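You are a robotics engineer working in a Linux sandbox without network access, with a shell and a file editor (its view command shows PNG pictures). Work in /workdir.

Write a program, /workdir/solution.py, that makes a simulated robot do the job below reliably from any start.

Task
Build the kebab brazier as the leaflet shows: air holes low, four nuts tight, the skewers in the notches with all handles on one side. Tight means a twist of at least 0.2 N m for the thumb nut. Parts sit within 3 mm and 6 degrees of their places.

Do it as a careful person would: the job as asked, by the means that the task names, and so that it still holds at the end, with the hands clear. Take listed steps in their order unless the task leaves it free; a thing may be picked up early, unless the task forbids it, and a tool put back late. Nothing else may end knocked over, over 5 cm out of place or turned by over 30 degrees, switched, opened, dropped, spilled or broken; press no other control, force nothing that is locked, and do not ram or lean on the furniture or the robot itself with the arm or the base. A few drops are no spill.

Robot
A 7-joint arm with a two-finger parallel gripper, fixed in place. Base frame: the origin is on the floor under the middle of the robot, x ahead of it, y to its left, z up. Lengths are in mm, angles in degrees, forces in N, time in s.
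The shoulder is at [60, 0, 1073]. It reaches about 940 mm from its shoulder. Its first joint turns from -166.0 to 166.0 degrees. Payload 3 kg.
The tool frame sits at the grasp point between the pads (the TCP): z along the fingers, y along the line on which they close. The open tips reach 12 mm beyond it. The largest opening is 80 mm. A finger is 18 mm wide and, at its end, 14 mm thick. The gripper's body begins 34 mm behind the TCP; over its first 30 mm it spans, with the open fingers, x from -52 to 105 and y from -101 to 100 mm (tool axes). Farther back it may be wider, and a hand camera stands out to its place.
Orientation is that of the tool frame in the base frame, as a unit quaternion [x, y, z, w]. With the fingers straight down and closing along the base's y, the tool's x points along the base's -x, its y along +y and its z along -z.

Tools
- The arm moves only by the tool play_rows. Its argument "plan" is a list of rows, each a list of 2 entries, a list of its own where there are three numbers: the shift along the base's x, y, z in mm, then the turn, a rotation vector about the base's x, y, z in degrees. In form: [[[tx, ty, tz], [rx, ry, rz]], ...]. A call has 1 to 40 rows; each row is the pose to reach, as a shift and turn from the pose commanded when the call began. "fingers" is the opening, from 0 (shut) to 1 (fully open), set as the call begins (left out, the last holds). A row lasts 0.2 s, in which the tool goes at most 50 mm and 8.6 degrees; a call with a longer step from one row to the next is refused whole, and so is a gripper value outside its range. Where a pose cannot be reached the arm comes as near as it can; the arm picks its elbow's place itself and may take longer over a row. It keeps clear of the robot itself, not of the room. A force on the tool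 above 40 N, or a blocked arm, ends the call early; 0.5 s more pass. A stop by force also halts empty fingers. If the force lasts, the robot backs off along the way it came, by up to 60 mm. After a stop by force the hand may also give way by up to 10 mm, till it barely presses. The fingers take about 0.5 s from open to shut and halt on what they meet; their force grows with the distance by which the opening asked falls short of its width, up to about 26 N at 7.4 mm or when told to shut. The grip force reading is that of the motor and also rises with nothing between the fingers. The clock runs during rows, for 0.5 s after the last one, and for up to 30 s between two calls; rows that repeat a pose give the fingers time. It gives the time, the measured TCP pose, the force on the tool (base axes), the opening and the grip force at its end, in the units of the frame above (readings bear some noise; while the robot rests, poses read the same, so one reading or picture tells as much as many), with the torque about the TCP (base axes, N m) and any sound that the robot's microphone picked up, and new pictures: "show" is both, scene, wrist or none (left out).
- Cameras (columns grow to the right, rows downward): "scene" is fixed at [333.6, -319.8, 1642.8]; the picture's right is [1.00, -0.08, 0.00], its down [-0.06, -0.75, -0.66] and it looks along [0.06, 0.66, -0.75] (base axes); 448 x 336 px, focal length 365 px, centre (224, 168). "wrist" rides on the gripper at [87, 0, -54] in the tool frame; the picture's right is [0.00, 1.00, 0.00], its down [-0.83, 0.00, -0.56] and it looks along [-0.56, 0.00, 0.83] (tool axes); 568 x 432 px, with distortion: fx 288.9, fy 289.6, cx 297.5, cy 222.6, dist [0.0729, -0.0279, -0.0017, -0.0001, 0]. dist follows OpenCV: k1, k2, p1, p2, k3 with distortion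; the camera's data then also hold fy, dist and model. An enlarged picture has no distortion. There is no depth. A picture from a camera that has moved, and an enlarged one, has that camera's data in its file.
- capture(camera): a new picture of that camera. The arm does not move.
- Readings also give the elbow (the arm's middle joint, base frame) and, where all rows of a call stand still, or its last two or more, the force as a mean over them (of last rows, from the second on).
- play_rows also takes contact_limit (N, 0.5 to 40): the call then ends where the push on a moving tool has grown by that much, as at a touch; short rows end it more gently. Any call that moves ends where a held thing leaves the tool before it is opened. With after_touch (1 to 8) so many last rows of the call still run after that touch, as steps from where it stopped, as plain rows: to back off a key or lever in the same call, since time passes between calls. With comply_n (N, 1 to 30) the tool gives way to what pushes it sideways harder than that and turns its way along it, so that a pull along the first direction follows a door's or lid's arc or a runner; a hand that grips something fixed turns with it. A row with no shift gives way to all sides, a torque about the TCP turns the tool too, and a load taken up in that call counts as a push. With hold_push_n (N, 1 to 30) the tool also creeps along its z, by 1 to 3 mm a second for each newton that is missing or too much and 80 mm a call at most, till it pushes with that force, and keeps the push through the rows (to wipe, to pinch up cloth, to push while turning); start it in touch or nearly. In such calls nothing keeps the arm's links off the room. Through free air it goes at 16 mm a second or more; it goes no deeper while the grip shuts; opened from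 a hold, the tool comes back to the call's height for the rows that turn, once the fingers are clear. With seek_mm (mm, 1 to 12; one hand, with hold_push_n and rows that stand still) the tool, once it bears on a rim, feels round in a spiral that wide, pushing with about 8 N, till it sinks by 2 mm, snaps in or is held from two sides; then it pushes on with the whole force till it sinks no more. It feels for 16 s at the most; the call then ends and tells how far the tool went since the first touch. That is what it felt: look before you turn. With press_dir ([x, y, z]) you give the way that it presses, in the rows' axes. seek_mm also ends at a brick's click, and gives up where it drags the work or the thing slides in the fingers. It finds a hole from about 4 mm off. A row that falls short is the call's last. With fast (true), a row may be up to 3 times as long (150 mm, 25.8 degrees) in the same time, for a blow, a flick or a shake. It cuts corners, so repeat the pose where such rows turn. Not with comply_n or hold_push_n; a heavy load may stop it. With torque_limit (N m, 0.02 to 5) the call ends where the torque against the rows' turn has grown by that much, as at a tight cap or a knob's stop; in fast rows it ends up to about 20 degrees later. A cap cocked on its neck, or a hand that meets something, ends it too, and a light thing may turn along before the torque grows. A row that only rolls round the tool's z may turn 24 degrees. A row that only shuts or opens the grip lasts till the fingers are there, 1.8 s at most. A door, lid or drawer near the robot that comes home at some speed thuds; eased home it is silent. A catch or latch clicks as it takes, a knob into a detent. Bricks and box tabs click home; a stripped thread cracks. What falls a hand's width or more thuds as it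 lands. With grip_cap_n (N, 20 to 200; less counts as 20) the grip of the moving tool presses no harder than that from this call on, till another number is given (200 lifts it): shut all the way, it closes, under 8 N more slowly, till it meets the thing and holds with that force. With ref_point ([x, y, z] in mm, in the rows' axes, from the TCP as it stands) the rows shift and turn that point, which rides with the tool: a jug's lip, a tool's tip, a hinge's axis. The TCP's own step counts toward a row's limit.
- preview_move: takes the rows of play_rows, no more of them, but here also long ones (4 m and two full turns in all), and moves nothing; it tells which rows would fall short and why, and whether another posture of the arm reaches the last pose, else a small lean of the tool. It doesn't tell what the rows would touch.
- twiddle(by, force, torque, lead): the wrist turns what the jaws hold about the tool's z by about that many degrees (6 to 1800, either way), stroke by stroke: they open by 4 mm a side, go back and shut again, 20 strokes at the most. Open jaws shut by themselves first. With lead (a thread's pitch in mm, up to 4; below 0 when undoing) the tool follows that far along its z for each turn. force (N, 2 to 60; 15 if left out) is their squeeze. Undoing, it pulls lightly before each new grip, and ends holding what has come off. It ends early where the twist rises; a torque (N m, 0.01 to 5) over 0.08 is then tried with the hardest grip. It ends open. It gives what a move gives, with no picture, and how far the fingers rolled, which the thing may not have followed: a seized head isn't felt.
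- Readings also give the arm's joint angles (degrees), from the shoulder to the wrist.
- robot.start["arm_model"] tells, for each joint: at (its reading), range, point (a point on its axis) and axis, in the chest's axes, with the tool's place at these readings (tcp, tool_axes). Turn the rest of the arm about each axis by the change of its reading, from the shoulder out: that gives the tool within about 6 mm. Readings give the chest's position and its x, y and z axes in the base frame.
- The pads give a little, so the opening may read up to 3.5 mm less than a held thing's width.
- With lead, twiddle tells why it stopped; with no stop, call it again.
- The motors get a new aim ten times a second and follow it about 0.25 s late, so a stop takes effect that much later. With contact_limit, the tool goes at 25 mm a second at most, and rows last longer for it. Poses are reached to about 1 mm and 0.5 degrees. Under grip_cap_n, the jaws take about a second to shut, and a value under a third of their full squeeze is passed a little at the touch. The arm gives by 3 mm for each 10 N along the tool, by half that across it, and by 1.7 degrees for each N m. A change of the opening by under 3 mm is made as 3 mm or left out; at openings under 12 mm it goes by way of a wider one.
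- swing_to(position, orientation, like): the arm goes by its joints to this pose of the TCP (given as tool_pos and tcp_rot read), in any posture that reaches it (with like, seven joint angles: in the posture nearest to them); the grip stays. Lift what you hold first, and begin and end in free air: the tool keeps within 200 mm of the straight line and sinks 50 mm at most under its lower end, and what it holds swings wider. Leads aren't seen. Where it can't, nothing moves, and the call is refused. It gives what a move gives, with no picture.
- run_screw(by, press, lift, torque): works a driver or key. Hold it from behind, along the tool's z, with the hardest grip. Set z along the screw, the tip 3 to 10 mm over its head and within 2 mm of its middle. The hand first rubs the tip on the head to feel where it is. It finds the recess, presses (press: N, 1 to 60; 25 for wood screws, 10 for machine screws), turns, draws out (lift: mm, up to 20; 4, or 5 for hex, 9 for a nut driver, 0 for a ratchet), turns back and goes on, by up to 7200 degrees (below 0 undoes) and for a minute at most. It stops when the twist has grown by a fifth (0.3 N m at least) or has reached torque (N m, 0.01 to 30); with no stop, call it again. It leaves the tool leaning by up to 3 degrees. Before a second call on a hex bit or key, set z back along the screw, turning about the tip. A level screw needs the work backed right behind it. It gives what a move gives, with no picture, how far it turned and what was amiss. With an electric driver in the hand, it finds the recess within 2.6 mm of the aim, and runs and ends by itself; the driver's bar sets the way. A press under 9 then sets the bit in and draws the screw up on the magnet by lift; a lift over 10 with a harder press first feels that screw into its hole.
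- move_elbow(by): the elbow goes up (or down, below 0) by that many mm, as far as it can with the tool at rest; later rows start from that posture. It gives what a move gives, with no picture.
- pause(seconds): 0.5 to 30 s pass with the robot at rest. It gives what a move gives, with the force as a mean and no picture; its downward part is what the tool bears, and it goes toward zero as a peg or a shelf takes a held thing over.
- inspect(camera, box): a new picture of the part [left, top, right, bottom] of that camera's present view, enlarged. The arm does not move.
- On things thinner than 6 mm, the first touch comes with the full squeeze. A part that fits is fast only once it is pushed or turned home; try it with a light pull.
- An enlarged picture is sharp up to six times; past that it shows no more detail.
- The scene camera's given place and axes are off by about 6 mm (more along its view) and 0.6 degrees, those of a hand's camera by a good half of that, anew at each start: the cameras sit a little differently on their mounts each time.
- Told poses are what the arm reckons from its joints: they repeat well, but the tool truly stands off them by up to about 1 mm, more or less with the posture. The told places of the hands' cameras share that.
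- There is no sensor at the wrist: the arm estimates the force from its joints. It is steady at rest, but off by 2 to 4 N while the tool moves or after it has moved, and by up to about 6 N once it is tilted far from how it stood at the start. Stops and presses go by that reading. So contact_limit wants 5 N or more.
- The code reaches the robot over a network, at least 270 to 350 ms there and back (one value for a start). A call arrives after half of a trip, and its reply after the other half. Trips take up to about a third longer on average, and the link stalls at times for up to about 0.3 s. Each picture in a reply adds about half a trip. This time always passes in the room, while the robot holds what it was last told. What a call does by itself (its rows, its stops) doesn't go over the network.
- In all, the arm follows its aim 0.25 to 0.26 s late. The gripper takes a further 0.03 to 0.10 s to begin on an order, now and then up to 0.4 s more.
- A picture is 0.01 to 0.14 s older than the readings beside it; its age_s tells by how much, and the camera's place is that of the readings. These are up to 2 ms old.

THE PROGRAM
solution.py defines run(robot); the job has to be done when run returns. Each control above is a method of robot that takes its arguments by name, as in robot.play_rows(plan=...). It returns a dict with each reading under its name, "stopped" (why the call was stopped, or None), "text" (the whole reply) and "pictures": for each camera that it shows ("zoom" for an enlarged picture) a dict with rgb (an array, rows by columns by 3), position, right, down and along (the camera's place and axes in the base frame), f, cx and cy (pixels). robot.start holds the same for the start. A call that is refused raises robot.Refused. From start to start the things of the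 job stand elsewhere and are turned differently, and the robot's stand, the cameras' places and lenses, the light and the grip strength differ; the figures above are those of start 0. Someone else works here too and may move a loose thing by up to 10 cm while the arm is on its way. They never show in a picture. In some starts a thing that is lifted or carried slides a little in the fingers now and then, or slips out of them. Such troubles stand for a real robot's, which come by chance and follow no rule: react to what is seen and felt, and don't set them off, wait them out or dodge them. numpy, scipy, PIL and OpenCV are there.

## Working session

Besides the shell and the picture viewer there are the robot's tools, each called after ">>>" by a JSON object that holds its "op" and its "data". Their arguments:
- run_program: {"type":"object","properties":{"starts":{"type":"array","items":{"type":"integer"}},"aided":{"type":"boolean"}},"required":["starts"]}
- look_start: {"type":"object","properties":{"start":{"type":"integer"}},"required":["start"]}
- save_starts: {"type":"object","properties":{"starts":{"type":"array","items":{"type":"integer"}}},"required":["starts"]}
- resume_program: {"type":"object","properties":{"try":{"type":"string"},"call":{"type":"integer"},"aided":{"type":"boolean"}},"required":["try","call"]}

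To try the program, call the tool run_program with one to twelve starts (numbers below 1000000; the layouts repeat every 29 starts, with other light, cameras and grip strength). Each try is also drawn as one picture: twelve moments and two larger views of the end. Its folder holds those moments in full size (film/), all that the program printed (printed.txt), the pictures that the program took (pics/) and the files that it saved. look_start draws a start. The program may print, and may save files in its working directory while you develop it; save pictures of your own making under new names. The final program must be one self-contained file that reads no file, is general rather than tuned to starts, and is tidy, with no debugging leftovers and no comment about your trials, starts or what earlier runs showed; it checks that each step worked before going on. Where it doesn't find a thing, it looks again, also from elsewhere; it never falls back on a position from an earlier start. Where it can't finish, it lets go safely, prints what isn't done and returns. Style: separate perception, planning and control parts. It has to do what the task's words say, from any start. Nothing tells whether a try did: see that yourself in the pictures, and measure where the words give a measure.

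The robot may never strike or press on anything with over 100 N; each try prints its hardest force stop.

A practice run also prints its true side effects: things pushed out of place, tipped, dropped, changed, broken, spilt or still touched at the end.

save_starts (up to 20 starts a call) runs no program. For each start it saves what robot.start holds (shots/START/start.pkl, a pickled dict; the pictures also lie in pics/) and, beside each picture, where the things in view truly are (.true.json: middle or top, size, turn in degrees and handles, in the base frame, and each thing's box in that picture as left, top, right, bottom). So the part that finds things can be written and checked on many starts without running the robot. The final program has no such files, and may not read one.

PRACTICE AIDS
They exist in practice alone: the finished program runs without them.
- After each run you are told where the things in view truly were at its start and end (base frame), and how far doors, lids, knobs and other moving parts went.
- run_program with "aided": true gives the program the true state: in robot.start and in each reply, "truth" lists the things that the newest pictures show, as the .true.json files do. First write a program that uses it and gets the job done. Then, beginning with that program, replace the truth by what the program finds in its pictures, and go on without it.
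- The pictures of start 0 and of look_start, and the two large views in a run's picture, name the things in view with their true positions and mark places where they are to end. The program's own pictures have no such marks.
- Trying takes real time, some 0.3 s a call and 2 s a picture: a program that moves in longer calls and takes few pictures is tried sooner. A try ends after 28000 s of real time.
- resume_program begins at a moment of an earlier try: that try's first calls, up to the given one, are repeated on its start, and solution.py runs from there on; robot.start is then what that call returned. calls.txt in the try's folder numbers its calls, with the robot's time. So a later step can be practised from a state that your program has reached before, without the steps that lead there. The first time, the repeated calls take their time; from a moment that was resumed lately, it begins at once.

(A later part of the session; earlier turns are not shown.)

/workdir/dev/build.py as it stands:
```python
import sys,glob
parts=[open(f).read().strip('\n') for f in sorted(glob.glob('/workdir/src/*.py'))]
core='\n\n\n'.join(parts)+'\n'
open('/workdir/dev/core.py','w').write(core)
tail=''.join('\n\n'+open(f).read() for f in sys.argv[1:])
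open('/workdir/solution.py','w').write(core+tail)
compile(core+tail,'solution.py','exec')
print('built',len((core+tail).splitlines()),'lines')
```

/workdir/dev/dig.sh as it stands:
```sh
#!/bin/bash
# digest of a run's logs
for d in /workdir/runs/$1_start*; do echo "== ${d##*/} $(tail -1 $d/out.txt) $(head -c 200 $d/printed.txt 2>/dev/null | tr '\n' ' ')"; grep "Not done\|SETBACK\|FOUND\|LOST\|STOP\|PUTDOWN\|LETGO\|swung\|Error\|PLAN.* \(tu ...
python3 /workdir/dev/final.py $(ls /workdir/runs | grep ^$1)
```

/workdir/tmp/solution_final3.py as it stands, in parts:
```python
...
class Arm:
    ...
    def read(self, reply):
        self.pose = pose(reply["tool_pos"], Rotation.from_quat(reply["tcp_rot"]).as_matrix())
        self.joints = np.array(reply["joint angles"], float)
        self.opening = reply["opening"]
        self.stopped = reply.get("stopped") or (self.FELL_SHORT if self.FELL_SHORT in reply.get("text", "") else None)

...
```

>>> {"op": "run_program", "data": {"starts": [225,24,228,229,254,11], "aided": true}}

```text
start 225: the program ran to its end; ended at 1712 s after 574 calls; force stops 0; side effects: none; picture: runs/062_start225/film.png
truly, at the start (base frame, mm): corner post middle [368.0, 243.0, 771.0], turned -116.0 degrees; corner post middle [451.0, 257.0, 771.0], turned -151.0 degrees; corner post middle [629.0, 456.0, 771.0], turned 146.0 degrees; corner post middle [402.0, 309.0, 771.0], turned 140.0 degrees; long plate middle [404.0, 599.0, 775.0], turned -28.0 degrees; short plate middle [328.0, 592.0, 775.0], turned -28.0 degrees; notched rail middle [156.0, 437.0, 749.0], turned -41.0 degrees; long plate middle [424.0, 636.0, 775.0], turned -28.0 degrees; short plate middle [441.0, 532.0, 775.0], turned -28.0 degrees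; notched rail middle [237.0, 442.0, 749.0], turned -48.0 degrees; coal grate middle [289.0, 502.0, 766.0], turned -46.0 degrees; short skewer middle [696.0, 225.0, 746.0], turned -45.0 degrees; short skewer middle [740.0, 148.0, 764.0], turned -54.0 degrees; short skewer middle [865.0, 26.0, 746.0], turned 134.0 degrees; short skewer middle [820.0, 129.0, 764.0], turned 144.0 degrees; short skewer middle [838.0, 79.0, 764.0], turned -45.0 degrees
truly, at the end (base frame, mm): corner post middle [436.0, 387.0, 789.0], turned -45.0 degrees; corner post middle [598.0, 225.0, 789.0], turned 136.0 degrees; corner post middle [677.0, 303.0, 789.0], turned 135.0 degrees; corner post middle [514.0, 465.0, 789.0], turned 135.0 degrees; long plate middle [517.0, 306.0, 788.0], turned -45.0 degrees; short plate middle [476.0, 427.0, 788.0], turned -135.0 degrees; notched rail middle [518.0, 306.0, 829.0], turned -45.0 degrees; long plate middle [596.0, 384.0, 788.0], turned -45.0 degrees; short plate middle [638.0, 264.0, 788.0], turned 45.0 degrees; notched rail middle [595.0, 384.0, 829.0], turned -45.0 degrees; coal grate middle [557.0, 345.0, 784.0], turned -45.0 degrees; short skewer middle [594.0, 276.0, 829.0], turned -45.0 degrees; short skewer middle [487.0, 383.0, 829.0], turned -45.0 degrees; short skewer middle [565.0, 301.0, 829.0], turned -45.0 degrees; short skewer middle [540.0, 328.0, 829.0], turned -45.0 degrees; short skewer middle [514.0, 355.0, 829.0], turned -45.0 degrees

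start 24: the program ran to its end; ended at 1532 s after 537 calls; force stops 0; side effects: none; picture: runs/062_start24/film.png
truly, at the start (base frame, mm): corner post middle [418.0, 235.0, 771.0], turned 92.0 degrees; corner post middle [457.0, 291.0, 771.0], turned 145.0 degrees; corner post middle [417.0, 513.0, 771.0], turned 2.0 degrees; corner post middle [336.0, 397.0, 771.0], turned 77.0 degrees; long plate middle [322.0, 634.0, 775.0], turned -44.0 degrees; short plate middle [247.0, 649.0, 775.0], turned -44.0 degrees; notched rail middle [193.0, 364.0, 749.0], turned -46.0 degrees; long plate middle [351.0, 664.0, 775.0], turned -44.0 degrees; short plate middle [338.0, 560.0, 775.0], turned -44.0 degrees; notched rail middle [141.0, 497.0, 749.0], turned 141.0 degrees; coal grate middle [240.0, 545.0, 766.0], turned -45.0 degrees; short skewer middle [664.0, 180.0, 764.0], turned -41.0 degrees; short skewer middle [698.0, 151.0, 764.0], turned -41.0 degrees; short skewer middle [731.0, 122.0, 764.0], turned -41.0 degrees; short skewer middle [764.0, 93.0, 764.0], turned -41.0 degrees; short skewer middle [784.0, 12.0, 757.0], turned -28.0 degrees
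truly, at the end (base frame, mm): corner post middle [564.0, 260.0, 789.0], turned -45.0 degrees; corner post middle [642.0, 337.0, 789.0], turned -134.0 degrees; corner post middle [480.0, 501.0, 789.0], turned 45.0 degrees; corner post middle [401.0, 424.0, 789.0], turned 45.0 degrees; long plate middle [482.0, 342.0, 788.0], turned -45.0 degrees; short plate middle [441.0, 462.0, 788.0], turned 45.0 degrees; notched rail middle [561.0, 419.0, 829.0], turned -45.0 degrees; long plate middle [561.0, 418.0, 788.0], turned -45.0 degrees; short plate middle [603.0, 299.0, 788.0], turned -135.0 degrees; notched rail middle [482.0, 342.0, 829.0], turned 135.0 degrees; coal grate middle [521.0, 380.0, 784.0], turned -45.0 degrees; short skewer middle [452.0, 418.0, 829.0], turned -45.0 degrees; short skewer middle [478.0, 391.0, 829.0], turned -45.0 degrees; short skewer middle [505.0, 364.0, 829.0], turned -45.0 degrees; short skewer middle [532.0, 337.0, 829.0], turned -45.0 degrees; short skewer middle [557.0, 310.0, 829.0], turned -46.0 degrees

start 228: the program ran to its end; ended at 2081 s after 702 calls; force stops 0; side effects: none; picture: runs/062_start228/film.png
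truly, at the start (base frame, mm): corner post middle [311.0, 410.0, 771.0], turned -169.0 degrees; corner post middle [484.0, 349.0, 771.0], turned 110.0 degrees; corner post middle [405.0, 301.0, 771.0], turned 62.0 degrees; corner post middle [442.0, 239.0, 771.0], turned -153.0 degrees; long plate middle [344.0, 784.0, 775.0], turned -40.0 degrees; short plate middle [268.0, 793.0, 775.0], turned -40.0 degrees; notched rail middle [106.0, 525.0, 749.0], turned -46.0 degrees; long plate middle [371.0, 816.0, 775.0], turned -40.0 degrees; short plate middle [365.0, 710.0, 775.0], turned -40.0 degrees; notched rail middle [134.0, 579.0, 749.0], turned 141.0 degrees; coal grate middle [224.0, 664.0, 766.0], turned -65.0 degrees; short skewer middle [736.0, 256.0, 764.0], turned 144.0 degrees; short skewer middle [578.0, 564.0, 746.0], turned 36.0 degrees; short skewer middle [825.0, 180.0, 746.0], turned -29.0 degrees; short skewer middle [632.0, 381.0, 746.0], turned -44.0 degrees; short skewer middle [751.0, 203.0, 764.0], turned -45.0 degrees
truly, at the end (base frame, mm): corner post middle [444.0, 606.0, 789.0], turned 45.0 degrees; corner post middle [606.0, 443.0, 789.0], turned -45.0 degrees; corner post middle [366.0, 529.0, 789.0], turned -45.0 degrees; corner post middle [529.0, 366.0, 789.0], turned 134.0 degrees; long plate middle [447.0, 447.0, 788.0], turned -45.0 degrees; short plate middle [405.0, 568.0, 788.0], turned -135.0 degrees; notched rail middle [447.0, 446.0, 829.0], turned -45.0 degrees; long plate middle [525.0, 525.0, 788.0], turned -45.0 degrees; short plate middle [568.0, 405.0, 788.0], turned -135.0 degrees; notched rail middle [525.0, 524.0, 829.0], turned 135.0 degrees; coal grate middle [487.0, 486.0, 784.0], turned -45.0 degrees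; short skewer middle [442.0, 496.0, 829.0], turned -45.0 degrees; short skewer middle [415.0, 523.0, 829.0], turned -45.0 degrees; short skewer middle [496.0, 443.0, 829.0], turned -45.0 degrees; short skewer middle [523.0, 416.0, 829.0], turned -45.0 degrees; short skewer middle [470.0, 470.0, 829.0], turned -45.0 degrees

start 229: the program ran to its end; ended at 1907 s after 721 calls; force stops 0; side effects: none; picture: runs/062_start229/film.png
truly, at the start (base frame, mm): corner post middle [561.0, 253.0, 771.0], turned 115.0 degrees; corner post middle [659.0, 160.0, 771.0], turned -37.0 degrees; corner post middle [425.0, 465.0, 771.0], turned -81.0 degrees; corner post middle [553.0, 118.0, 771.0], turned -47.0 degrees; long plate middle [408.0, 663.0, 775.0], turned -56.0 degrees; short plate middle [338.0, 693.0, 775.0], turned -56.0 degrees; notched rail middle [216.0, 438.0, 749.0], turned -43.0 degrees; long plate middle [443.0, 687.0, 775.0], turned -56.0 degrees; short plate middle [409.0, 587.0, 775.0], turned -56.0 degrees; notched rail middle [246.0, 504.0, 749.0], turned -44.0 degrees; coal grate middle [311.0, 544.0, 766.0], turned -45.0 degrees; short skewer middle [765.0, 282.0, 764.0], turned -51.0 degrees; short skewer middle [793.0, 248.0, 764.0], turned -51.0 degrees; short skewer middle [821.0, 214.0, 764.0], turned -51.0 degrees; short skewer middle [921.0, 101.0, 750.0], turned 17.0 degrees; short skewer middle [716.0, 16.0, 746.0], turned -137.0 degrees
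truly, at the end (base frame, mm): corner post middle [713.0, 338.0, 789.0], turned -45.0 degrees; corner post middle [472.0, 423.0, 789.0], turned 45.0 degrees; corner post middle [549.0, 501.0, 789.0], turned 134.0 degrees; corner post middle [635.0, 260.0, 789.0], turned -45.0 degrees; long plate middle [554.0, 341.0, 788.0], turned -45.0 degrees; short plate middle [511.0, 463.0, 788.0], turned -134.0 degrees; notched rail middle [553.0, 342.0, 829.0], turned -45.0 degrees; long plate middle [631.0, 420.0, 788.0], turned -45.0 degrees; short plate middle [674.0, 299.0, 788.0], turned -135.0 degrees; notched rail middle [631.0, 419.0, 829.0], turned -45.0 degrees; coal grate middle [593.0, 381.0, 784.0], turned -45.0 degrees; short skewer middle [602.0, 338.0, 829.0], turned -45.0 degrees; short skewer middle [549.0, 391.0, 829.0], turned -45.0 degrees; short skewer middle [522.0, 417.0, 829.0], turned -45.0 degrees; short skewer middle [629.0, 311.0, 829.0], turned -45.0 degrees; short skewer middle [576.0, 364.0, 829.0], turned -45.0 degrees

start 254: the program ran to its end; ended at 1684 s after 622 calls; force stops 0; side effects: none; picture: runs/062_start254/film.png
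truly, at the start (base frame, mm): corner post middle [368.0, 243.0, 771.0], turned -116.0 degrees; corner post middle [452.0, 257.0, 771.0], turned -152.0 degrees; corner post middle [629.0, 456.0, 771.0], turned 146.0 degrees; corner post middle [402.0, 309.0, 771.0], turned 140.0 degrees; long plate middle [405.0, 599.0, 775.0], turned -28.0 degrees; short plate middle [328.0, 592.0, 775.0], turned -28.0 degrees; notched rail middle [156.0, 437.0, 749.0], turned -41.0 degrees; long plate middle [424.0, 636.0, 775.0], turned -28.0 degrees; short plate middle [441.0, 532.0, 775.0], turned -28.0 degrees; notched rail middle [237.0, 442.0, 749.0], turned -48.0 degrees; coal grate middle [289.0, 502.0, 766.0], turned -46.0 degrees; short skewer middle [696.0, 224.0, 746.0], turned -45.0 degrees; short skewer middle [740.0, 148.0, 764.0], turned -54.0 degrees; short skewer middle [865.0, 26.0, 746.0], turned 134.0 degrees; short skewer middle [820.0, 129.0, 764.0], turned 144.0 degrees; short skewer middle [838.0, 79.0, 764.0], turned -45.0 degrees
truly, at the end (base frame, mm): corner post middle [437.0, 388.0, 789.0], turned -46.0 degrees; corner post middle [599.0, 224.0, 789.0], turned 134.0 degrees; corner post middle [677.0, 302.0, 789.0], turned 135.0 degrees; corner post middle [515.0, 465.0, 789.0], turned 135.0 degrees; long plate middle [519.0, 306.0, 788.0], turned -45.0 degrees; short plate middle [477.0, 427.0, 788.0], turned 44.0 degrees; notched rail middle [518.0, 307.0, 829.0], turned -45.0 degrees; long plate middle [596.0, 383.0, 788.0], turned -45.0 degrees; short plate middle [639.0, 263.0, 788.0], turned 45.0 degrees; notched rail middle [597.0, 383.0, 829.0], turned -45.0 degrees; coal grate middle [558.0, 345.0, 784.0], turned -45.0 degrees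; short skewer middle [594.0, 276.0, 829.0], turned -46.0 degrees; short skewer middle [487.0, 383.0, 829.0], turned -45.0 degrees; short skewer middle [565.0, 302.0, 829.0], turned -46.0 degrees; short skewer middle [541.0, 329.0, 829.0], turned -45.0 degrees; short skewer middle [514.0, 356.0, 829.0], turned -45.0 degrees

start 11: the program ran to its end; ended at 1847 s after 612 calls; force stops 0; side effects: none; picture: runs/062_start11/film.png
truly, at the start (base frame, mm): corner post middle [409.0, 271.0, 771.0], turned 82.0 degrees; corner post middle [524.0, 172.0, 771.0], turned -107.0 degrees; corner post middle [451.0, 643.0, 771.0], turned 103.0 degrees; corner post middle [678.0, 482.0, 771.0], turned 85.0 degrees; long plate middle [326.0, 748.0, 775.0], turned -24.0 degrees; short plate middle [251.0, 736.0, 775.0], turned -24.0 degrees; notched rail middle [143.0, 533.0, 749.0], turned -47.0 degrees; long plate middle [343.0, 787.0, 775.0], turned -24.0 degrees; short plate middle [368.0, 684.0, 775.0], turned -24.0 degrees; notched rail middle [188.0, 558.0, 749.0], turned -48.0 degrees; coal grate middle [240.0, 615.0, 766.0], turned -45.0 degrees; short skewer middle [698.0, 345.0, 764.0], turned -55.0 degrees; short skewer middle [786.0, 297.0, 764.0], turned 128.0 degrees; short skewer middle [789.0, 85.0, 746.0], turned -58.0 degrees; short skewer middle [774.0, 237.0, 764.0], turned -55.0 degrees; short skewer middle [799.0, 201.0, 764.0], turned -55.0 degrees
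truly, at the end (base frame, mm): corner post middle [563.0, 331.0, 789.0], turned -45.0 degrees; corner post middle [400.0, 493.0, 789.0], turned 136.0 degrees; corner post middle [477.0, 571.0, 789.0], turned 45.0 degrees; corner post middle [640.0, 409.0, 789.0], turned 134.0 degrees; long plate middle [482.0, 413.0, 788.0], turned -45.0 degrees; short plate middle [438.0, 532.0, 788.0], turned 45.0 degrees; notched rail middle [482.0, 412.0, 829.0], turned -45.0 degrees; long plate middle [559.0, 490.0, 788.0], turned -45.0 degrees; short plate middle [602.0, 371.0, 788.0], turned -135.0 degrees; notched rail middle [560.0, 489.0, 829.0], turned -45.0 degrees; coal grate middle [520.0, 451.0, 784.0], turned -45.0 degrees; short skewer middle [559.0, 381.0, 829.0], turned -45.0 degrees; short skewer middle [504.0, 435.0, 829.0], turned -45.0 degrees; short skewer middle [531.0, 408.0, 829.0], turned -45.0 degrees; short skewer middle [450.0, 488.0, 829.0], turned -45.0 degrees; short skewer middle [479.0, 462.0, 829.0], turned -45.0 degrees
```

```bash
cd /workdir; dev/dig.sh 062 2>&1 | cut -c1-170; grep -h "SHORT\|NOWAY\|flat " runs/062*/out.txt | cut -c1-220; python3 tmp/w4.py 062 | head -8; grep -c "seat skewer \[[^]]* 89\.\] ->" runs/062*/out.txt
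```

```text
== 062_start11 1847 END cpu 83 
 220 PLAN #119 tow long plate [-348.   71.    5.] -> [-341.   53.    5.] w3 x0 p0 r2>p0 r2 t2 cost 15 open 23.0 16.0
 440 SETBACK #241 the fingers did not close on the grate [array([-317.,  -87.,   26.])]
 462   FOUND grate [-257.  -65.   26.] tilt 0 None ERR [ 0.2 -0.7 -0.7] yaw -0.5 tilt 0/0
== 062_start225 1711 END cpu 69 
== 062_start228 2080 END cpu 120 
 174   FOUND skewer [ 78. 107.   6.] tilt 2 None ERR [-0.3 -0.9  0.1] yaw 0.0 tilt 2/15
 344 PLAN #162 tow long plate [-310.  108.    5.] -> [-307.   68.    5.] w3 x0 p-13 r4>p-13 r4 t5 cost 44 open 23.0 16.0
1948 SETBACK #630 the skewer does not go in [array([ 0.,  0., 50.])]
1948 PUTDOWN #630 skewer
2013   FOUND skewer [ 530. -169.    6.] tilt 2 None ERR [ 0.3 -0.7  0.1] yaw -0.8 tilt 2/15
== 062_start229 1906 END cpu 100 
 441 SETBACK #234 the grate is not where it was [array([-315.,  -84.,   26.])]
 464   FOUND grate [-259.  -95.   26.] tilt 0 None ERR [ 0.3  0.1 -0.7] yaw -0.1 tilt 0/0
1638   FOUND skewer [ -1. -21.  89.] tilt 0 None ERR [ 0.5 -0.1 -0.5] yaw -0.1 tilt 0/0
1757   FOUND skewer [403. -67.  11.] tilt 1 None ERR [0.1 0.6 0.5] yaw -0.1 tilt 1/1
== 062_start24 1531 END cpu 51 
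== 062_start254 1684 END cpu 79 
1128 SETBACK #395 the nut is not where it was [array([  84., -103.,   13.])]
1153   FOUND nut [  85. -103.   25.] tilt 178 None 
1153 PLAN #408 turn nut [  85. -103.   38.] -> [ 385. -209.   20.] w26 x0 p43 r0>p-27 r0 t108 cost 43 open 46.0 39.0
1216   FOUND nut [ 398. -192.   12.] tilt 73 None 
062 11 lo 1.3 0.3 | sh 0.4 1.1 | gr -0.0,0.0 | ra 0.8 1.6 | sk 1.0,1.8 -0.1,1.4 0.1,1.2 0.3,0.9 1.2,2.9
062 225 lo 0.4 0.9 | sh 1.3 0.5 | gr 0.5,0.5 | ra 0.6 0.2 | sk -0.5,1.9 0.1,2.0 -0.7,-0.9 0.5,0.5 1.0,1.2
062 228 lo 0.4 0.3 | sh 0.5 0.8 | gr 0.5,0.5 | ra 1.2 0.9 | sk -0.3,-0.3 -0.5,-0.4 -0.7,0.6 -0.5,0.6 -0.1,1.2
062 229 lo 0.8 0.6 | sh 1.4 0.5 | gr 0.2,0.9 | ra 0.7 0.5 | sk -1.1,0.8 -0.0,0.9 0.5,0.3 -0.9,0.7 0.1,0.8
062 24 lo 0.7 1.2 | sh 0.3 0.5 | gr -0.2,-0.9 | ra 0.2 0.7 | sk 0.3,0.8 -0.2,0.3 -0.0,0.5 0.1,0.7 -1.1,-0.5
062 254 lo 1.3 0.9 | sh 1.3 1.3 | gr 0.5,0.9 | ra 1.2 1.3 | sk -1.1,1.9 -0.4,1.2 -2.0,-0.4 -0.1,1.5 -0.3,1.4
1795   flat True gap0 103.3
1634   flat True gap0 103.6
1688   flat True gap0 103.6
1753   flat True gap0 103.6
1877   flat True gap0 103.6
2057   flat True gap0 103.6
1616   flat True gap0 103.3
1714   flat True gap0 103.3
1800   flat True gap0 103.3
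1508   flat True gap0 103.5
1609   flat True gap0 102.8
1661   flat True gap0 102.8
outliers []
rest 19 mean 1.07 sd 0.71 min -0.3 max 2.9 z [829.] tilt [0.] across 1.2
table 11 mean 0.47 sd 0.93 min -1.0 max 1.9 z [829.] tilt [0.] across 2.0
handle 25 mean 0.91 sd 0.77 min -0.7 max 2.9 z [829.] tilt [0.] across 1.2
blade 5 mean 0.53 sd 1.10 min -1.0 max 1.9 z [829.] tilt [0.] across 2.0
rubbed 11 mean 0.47 sd 0.93 min -1.0 max 1.9 z [829.] tilt [0.] across 2.0
not rubbed 19 mean 1.07 sd 0.71 min -0.3 max 2.9 z [829.] tilt [0.] across 1.2
pick pitch -50 -10 4 1.41 0.55
runs/062_start11/out.txt:0
runs/062_start225/out.txt:0
runs/062_start228/out.txt:0
runs/062_start229/out.txt:3
runs/062_start24/out.txt:0
runs/062_start254/out.txt:0
```

```bash
cd /workdir; awk '/seat skewer/{f=1} f' runs/062_start229/out.txt | cut -c1-150 | grep -v "chk\|base #\|inspect\|nut" | sed -n 1,200p | tail -78; echo; grep -n -B22 "SETBACK #630" runs/062_start228/out.txt | cut -c1-150
```

```text
1542   lower 6 gap -0.1 F [-1.9 -0.6  3.5] o 14.8 
1546   see #507 skewer 132/141 [ 1.1  0.3  0.  -0.1] ERR [ 0.1  0.2 -0.2] yaw -0.0 tilt 0/0
1546 PLAN #507 seat skewer [235.  48.  24.] -> [-38. -24.  89.] w16 x-70 p13 r0>p13 r0 t0 cost 5 open 36.0 25.0
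1550   see #510 skewer 136/141 [-0.5 -0.2  0.  -0.1] ERR [-0.  -0.4  0.3] yaw 0.4 tilt 0/0
1553   see #512 skewer 141/147 [-0.4  0.2  0.   0.1] ERR [-0.5 -0.5  0.3] yaw 0.4 tilt 0/0
1558   grasped 14.8
1572   lower 6 gap 0.7 F [-1.   0.8  2.7] o 14.8 stopped in row 7: the force on
1576   see #526 skewer 130/136 [ 0.9 -0.1  0.  -0.1] ERR [-0.   0.  -0.2] yaw 0.1 tilt 0/0
1576 PLAN #526 seat skewer [ 344. -171.    6.] -> [  0. -24.  89.] w16 x-70 p-4 r0>p-6 r0 t0 cost 5 open 36.0 25.0
1580   see #529 skewer 116/129 [-0.  -0.2 -0.   0. ] ERR [-0.4  0.3 -0.1] yaw -0.2 tilt 2/15
1582   see #531 skewer 118/154 [-0.6 -0.1 -0.   0.3] ERR [-0.9  0.7 -0.1] yaw 0.0 tilt 2/15
1588   grasped 14.8
1603   lower 6 gap 0.9 F [-1.9 -0.6  1.1] o 14.8 stopped in row 7: the force on
1606   ROLLFLAT ERR [ 26.8 -27.8  -0.2] yaw -0.1 tilt 0/0
1613   lower 6 gap 0.7 F [-0.3 -1.   2.6] o 0.0 stopped in row 4: the force on
1614   rub [-3.5  3.5  0. ] [ 3.2 -2.9  5.2] z 104.0 None
1616   flat True gap0 103.3
1616   see #551 skewer 138/147 [2.  1.5 0.  0. ] ERR [ 0.9  0.4 -0.2] yaw -0.0 tilt 0/0
1638 REVIEW #564 skewer
1638   seek skewer 475/572
1638   FOUND skewer [ -1. -21.  89.] tilt 0 None ERR [ 0.5 -0.1 -0.5] yaw -0.1 tilt 0/0
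1638 PLAN #564 seat skewer [ -1. -21.  89.] -> [ -0. -24.  89.] w16 x-70 p0 r0>p0 r0 t0 cost 5 open 26.0 25.0
1645   see #567 skewer 132/145 [-0.1  0.3  0.   0. ] ERR [ 0.2  0.  -0.5] yaw -0.0 tilt 0/0
1646   see #569 skewer 123/141 [-0.3 -0.  -0.  -0. ] ERR [ 0.1 -0.2 -0.5] yaw -0.0 tilt 0/0
1652   grasped 14.8
1664   lower 6 gap -0.7 F [1.9 1.1 2.9] o 14.8 
1667   see #583 skewer 127/142 [ 0.8 -0.   0.  -0.4] ERR [-0.3 -0.4 -0.2] yaw -0.3 tilt 0/0
1667 PLAN #583 seat skewer [-529. -126.    6.] -> [ 38. -24.  89.] w16 x-70 p-4 r0>p-6 r0 t0 cost 5 open 36.0 25.0
1673   see #586 skewer 102/128 [ 0.3 -0.1  0.  -0.1] ERR [0.7 0.4 0. ] yaw 0.8 tilt 2/30
1675   see #588 skewer 119/154 [-0.3 -0.4  0.  -0.1] ERR [0.8 0.8 0. ] yaw 0.6 tilt 2/30
1681   grasped 14.8
1701   lower 6 gap 0.9 F [-1.4 -1.9  1.6] o 14.8 stopped in row 7: the force on
1704   ROLLFLAT ERR [ 25.3 -28.5  -0.2] yaw 0.0 tilt 0/0
1710   lower 6 gap 0.7 F [ 0.8 -3.   2.1] o 0.0 stopped in row 4: the force on
1712   rub [-3.5  3.5  0. ] [ 3.2 -4.4  7.6] z 103.9 None
1714   flat True gap0 103.3
1714   see #610 skewer 138/147 [ 0.9  1.3  0.  -0.1] ERR [-0.3 -0.3 -0.2] yaw -0.1 tilt 0/0
1714 PLAN #610 drag skewer [430.  36.   6.] -> [ 433. -104.    6.] w0 x0 p-30 r0>p-30 r0 t1 cost 57 open 0 0
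1722   see #613 skewer 173/225 [ 1.3 -1.8  0.  -1.2] ERR [ 2.1  2.4 -4.2] yaw -1.8 tilt 2/1
1724   see #615 skewer 203/258 [-2.2 -2.7  0.1 -2.8] ERR [ 5.3  0.9 -4.2] yaw -4.6 tilt 2/1
1734   rub [ -96.5 -101.4    0. ] [3.3 5.2 6.6] z 14.7 None
1757 REVIEW #632 skewer
1757   skewer rest #632 477/625 [-1.2  6.6 -3.7]
1757   seek skewer 427/460
1757   FOUND skewer [403. -67.  11.] tilt 1 None ERR [0.1 0.6 0.5] yaw -0.1 tilt 1/1
1757 PLAN #632 seat skewer [403. -67.  11.] -> [ 76. -24.  89.] w5 x5 p-1 r0>p0 r0 t0 cost 10 open 25.0 18.0
1765   see #635 skewer 138/144 [ 0.4  0.2 -0.  -0.1] ERR [-0.   1.   0.5] yaw -0.1 tilt 1/1
1767   see #637 skewer 182/200 [-1.6  0.2  0.   0. ] ERR [-0.8 -0.3  0.5] yaw -0.1 tilt 1/1
1773   grasped 4.3
1788   lower 6 gap 1.6 F [ 0.2 -1.2  1.2] o 4.3 stopped in row 7: the force on
1791   ROLLFLAT ERR [ 26.1 -29.   -0.2] yaw -0.0 tilt 0/0
1797   lower 6 gap 0.9 F [ 1.6 -1.5  3.1] o 0.0 stopped in row 4: the force on
1799   rub [-3.5  3.5  0. ] [ 2.7 -3.1  5.7] z 103.8 None
1800   flat True gap0 103.3
1800   see #657 skewer 135/147 [ 1.1  0.6  0.  -0. ] ERR [ 0.1 -0.  -0.2] yaw -0.0 tilt 0/0
1822   see #670 skewer 452/572 [ 3.4 -0.8  0.  -0.2] ERR [ 1.   0.2 -0.2] yaw -0.0 tilt 0/0
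1822   see #670 skewer 465/573 [ 3.  -0.6  0.  -0.1] ERR [ 0.4  0.3 -0.2] yaw 0.1 tilt 0/0
1822   see #670 skewer 468/570 [ 1.2 -0.3  0.  -0.4] ERR [ 0.1 -0.2 -0.2] yaw -0.4 tilt 0/0
1822   see #670 skewer 479/573 [ 1.3  0.9  0.  -0.1] ERR [ 0.2 -0.1 -0.2] yaw -0.1 tilt 0/0
1822   see #670 skewer 435/538 [ 1.5  0.7  0.  -0.1] ERR [ 0.4  0.3 -0.2] yaw -0.2 tilt 0/0
1822 PLAN #670 seat skewer [-76. -22.  89.] -> [-76. -24.  89.] w16 x-70 p0 r0>p0 r0 t0 cost 4 open 26.0 25.0
1832   see #673 skewer 155/158 [-0.5 -0.2  0.  -0. ] ERR [ 0.7 -0.2 -0.2] yaw -0.1 tilt 0/0
1834   see #675 skewer 160/169 [0.3 0.3 0.  0. ] ERR [ 0.7  0.2 -0.2] yaw -0.1 tilt 0/0
1840   grasped 14.8
1851   lower 6 gap -0.3 F [-1.  -1.2  2.7] o 14.8 
1855   see #689 skewer 155/159 [ 0.6 -0.9  0.  -0.1] ERR [ 0.4 -0.3 -0.2] yaw -0.1 tilt 0/0
1855 PLAN #689 seat skewer [-38. -22.  89.] -> [-38. -24.  89.] w16 x-70 p0 r0>p0 r0 t0 cost 3 open 26.0 25.0
1862   see #692 skewer 133/143 [-0.3  0.2  0.  -0. ] ERR [ 0.   0.3 -0.2] yaw 0.1 tilt 0/0
1864   see #694 skewer 126/141 [-0.1 -0.1  0.   0. ] ERR [-0.   0.1 -0.2] yaw 0.1 tilt 0/0
1869   grasped 14.8
1881   lower 6 gap -0.6 F [-0.5 -0.6  4.6] o 14.8 
1884   see #708 skewer 131/143 [0.5 0.2 0.  0.1] ERR [-0.6 -0.6 -0.2] yaw 0.1 tilt 0/0
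1906   see #721 skewer 471/567 [ 1.1 -0.4  0.  -0.3] ERR [ 0.3 -0.2 -0.2] yaw -0.3 tilt 0/0
1906   see #721 skewer 517/574 [ 1.2  0.9  0.  -0. ] ERR [ 0.4 -0.1 -0.2] yaw -0.1 tilt 0/0
1906   see #721 skewer 458/538 [ 1.5  0.5  0.  -0.1] ERR [ 0.6  0.3 -0.2] yaw -0.1 tilt 0/0
1906   see #721 skewer 449/569 [ 0.7 -0.7  0.  -0.1] ERR [ 0.6  0.  -0.2] yaw -0.1 tilt 0/0
1906   see #721 skewer 446/571 [ 0.9 -0.1  0.   0.1] ERR [ 0.2 -0.3 -0.2] yaw 0.1 tilt 0/0
1906 END cpu 100

268-1873   lower 6 gap 0.6 F [0.2 0.2 0.8] o 0.0 stopped in row 4: the force on
269-1875   rub [-3.5  3.5  0. ] [ 2.7 -1.8  6.6] z 103.9 None
270-1877   flat True gap0 103.6
271-1877   inspect ERR [ 25.7 -28.    0.1] yaw -0.1 tilt 0/0
272-1877   see #587 skewer 139/151 [0.6 0.2 0.  0.1] ERR [-0.  -0.4  0.1] yaw 0.0 tilt 0/0
273-1877 PLAN #587 seat skewer [ 537. -166.    6.] -> [ 76. -24.  89.] w16 x-70 p4 r0>p6 r0 t0 cost 5 open 36.0 25.0
274-1884   see #590 skewer 105/128 [-0.5  0.4 -0.   0.2] ERR [-0.7  0.2  0.3] yaw -0.2 tilt 2/30
275-1886   see #592 skewer 165/190 [ 0.9  0.6 -0.   0.2] ERR [0.2 0.8 0.3] yaw -0.0 tilt 2/30
276-1893   grasped 15.1
277-1903   base #600 54/76 [ 0.1 -1.1 -0.2]
278-1909   lower 6 gap 12.3 F [ 2.4 -3.1  1.6] o 20.4 stopped in row 5: the force on
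279-1910   lower 11 gap 12.4 F [ 2.4 -3.3  0.9] o 20.6 stopped in row 2: the force on
280-1916   lower 6 gap 12.4 F [ 3.7 -2.2  0. ] o 21.2 stopped in row 5: the force on
281-1917   lower 11 gap 12.6 F [ 4.  -3.1  0.2] o 21.1 stopped in row 2: the force on
282-1923   lower 6 gap 12.3 F [ 1.8 -3.4  2.3] o 21.7 stopped in row 4: the force on
283-1925   lower 11 gap 12.3 F [ 2.  -2.   1.5] o 21.7 stopped in row 2: the force on
284-1931   lower 6 gap 12.4 F [ 0.7 -2.8  2.3] o 21.3 stopped in row 4: the force on
285-1932   lower 11 gap 12.4 F [ 0.8 -3.7  1.8] o 21.1 stopped in row 2: the force on
286-1938   lower 6 gap 12.9 F [ 1.9 -3.7  1.1] o 21.2 stopped in row 4: the force on
287-1939   lower 11 gap 12.9 F [ 2.9 -4.4  0.7] o 20.9 stopped in row 2: the force on
288-1945   lower 6 gap 12.8 F [ 0.7 -2.4  2.5] o 21.4 stopped in row 4: the force on
289-1946   lower 11 gap 12.4 F [ 2.5 -1.   1.5] o 21.2 stopped in row 2: the force on
290:1948 SETBACK #630 the skewer does not go in [array([ 0.,  0., 50.])]
```

```bash
cd /workdir; python3 dev/build.py; cp solution.py tmp/solution_final3.py; rm -rf tmp/src_final3; cp -r src tmp/src_final3; diff tmp/solution_final2.py solution.py; sed -n 1,26p solution.py; grep -nE "open\(|pickle|truth|print\(|start [0-9]|trial|debug|TODO" solution.py; awk 'length>120' solution.py; python3 - <<'E'
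import ast,collections,re
src=open('/workdir/solution.py').read(); t=ast.parse(src)
names=[n.name for n in ast.walk(t) if isinstance(n,(ast.FunctionDef,ast.ClassDef))]+[x.id for n in ast.walk(t) if isinstance(n,ast.Assign) for tg in n.targets for x in ast.walk(tg) if isinstance(x,ast.Name)]
print([n for n in set(names) if len(re.findall(r'\b'+n+r'\b',src))<2])
E
```

```text
built 2900 lines
448,449c448,449
<     grip = transform(turn(y=90), lathe((5.8, -120), (7.75, -113.5), (7.75, -60.5), (6.8, -56)))
<     steel = np.vstack([box((-56, 108), both(2.5), both(2.5)), [(120, 0, 0)]])
---
>     grip = transform(turn(y=90), lathe((5.8, -120.3), (7.75, -113.5), (7.75, -60.5), (5.7, -54.2)))
>     steel = np.vstack([box((-54.2, 111), both(2.5), both(2.5)), [(124, 0, 0)]])
2124a2125,2129
>     def drawn_in(self, tool, rise):
>         """A pose higher up than another, and nearer to the shoulder if that one is far out."""
>         inward = max(self.kinematics.radius(tool[:3, 3]) - 580, 0) * heading(self.kinematics.azimuth(tool[:3, 3]))
>         return pose(rise * UP - inward) @ tool
> 
2138,2143c2143,2144
<         def drawn_in(tool, rise):
<             inward = max(self.kinematics.radius(tool[:3, 3]) - 580, 0) * heading(self.kinematics.azimuth(tool[:3, 3]))
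<             return pose(rise * UP - inward) @ tool
< 
<         for stops in ([goal], [drawn_in(goal, 40), goal], [drawn_in(start, 40), goal],
<                       *[[drawn_in(start, rise), drawn_in(goal, rise), goal] for rise in (40, 110, 190)]):
---
>         for stops in ([goal], [self.drawn_in(goal, 40), goal], [self.drawn_in(start, 40), goal],
>                       *[[self.drawn_in(start, rise), self.drawn_in(goal, rise), goal] for rise in (40, 110, 190)]):
2203a2205
>     FELL_SHORT = "out of reach"
2215c2217
<         self.stopped = reply.get("stopped")
---
>         self.stopped = reply.get("stopped") or (self.FELL_SHORT if self.FELL_SHORT in reply.get("text", "") else None)
2413a2416
>     CLIMB = 190.0
2454a2458,2465
>     def find_way(self, tool):
>         """The stops of a way to a pose. If none is free from where the hand is, it first climbs in a straight line."""
>         with suppress(NoWay):
>             return self.planner.route(self.arm.joints, tool, self.load, self.arm.opening)
>         if self.arm.kinematics.solve(tool) is not None:
>             self.slide(self.planner.drawn_in(self.planner.aloft(self.arm.aim, self.load), self.CLIMB))
>         return self.planner.route(self.arm.joints, tool, self.load, self.arm.opening)
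> 
2456c2467
<         for stop in self.planner.route(self.arm.joints, tool, self.load, self.arm.opening):
---
>         for stop in self.find_way(tool):
2681,2683c2692,2694
<         tool = downward(transform(skewer.pose, (SKEWER_OFFSET, 0, 14.5)), yaw_of(self.arm.aim))
<         self.slide(self.planner.aloft(tool), opening=0)
<         self.slide(shift(z=12) @ tool)
---
>         tool = downward(transform(skewer.pose, (SKEWER_OFFSET, 0, 14.5)), yaw_of(skewer.pose) + 180)
>         self.travel(self.planner.aloft(tool))
>         self.slide(shift(z=12) @ tool, opening=0)
2689a2701
>         skewer.pose = skewer.pose @ shift(self.RUB_CREEP)
"""Builds the kebab brazier of the leaflet. Lengths are in mm, angles in degrees, forces in N."""

from collections import namedtuple
from contextlib import suppress
from copy import copy
from itertools import chain, islice, product

import cv2
import numpy as np
from scipy.ndimage import gaussian_filter1d, minimum_filter1d
from scipy.sparse.csgraph import dijkstra
from scipy.spatial import cKDTree
from scipy.spatial.transform import Rotation


class Setback(Exception):
    """Something did not work out; the suspects are the things that may no longer be where they were."""

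    def __init__(self, reason, *suspects):
        super().__init__(reason)
        self.suspects = suspects


class NoWay(Setback):
    """The arm cannot get to a pose through free air."""

1863:    def is_open(self, step):
1866:    def first_open(self, last):
1868:        return first(step for step in STEPS[:STEPS.index(last) + 1] if self.is_open(step))
2834:        step = self.planner.first_open(last)
2844:            if not self.scene.doubtful and self.planner.first_open(step) is None:
2894:        print(f"Nothing is built: {setback}.")
2900:        print(f"Not done: {trouble}.", *builder.undone(), sep="\n")
['__add__']
```

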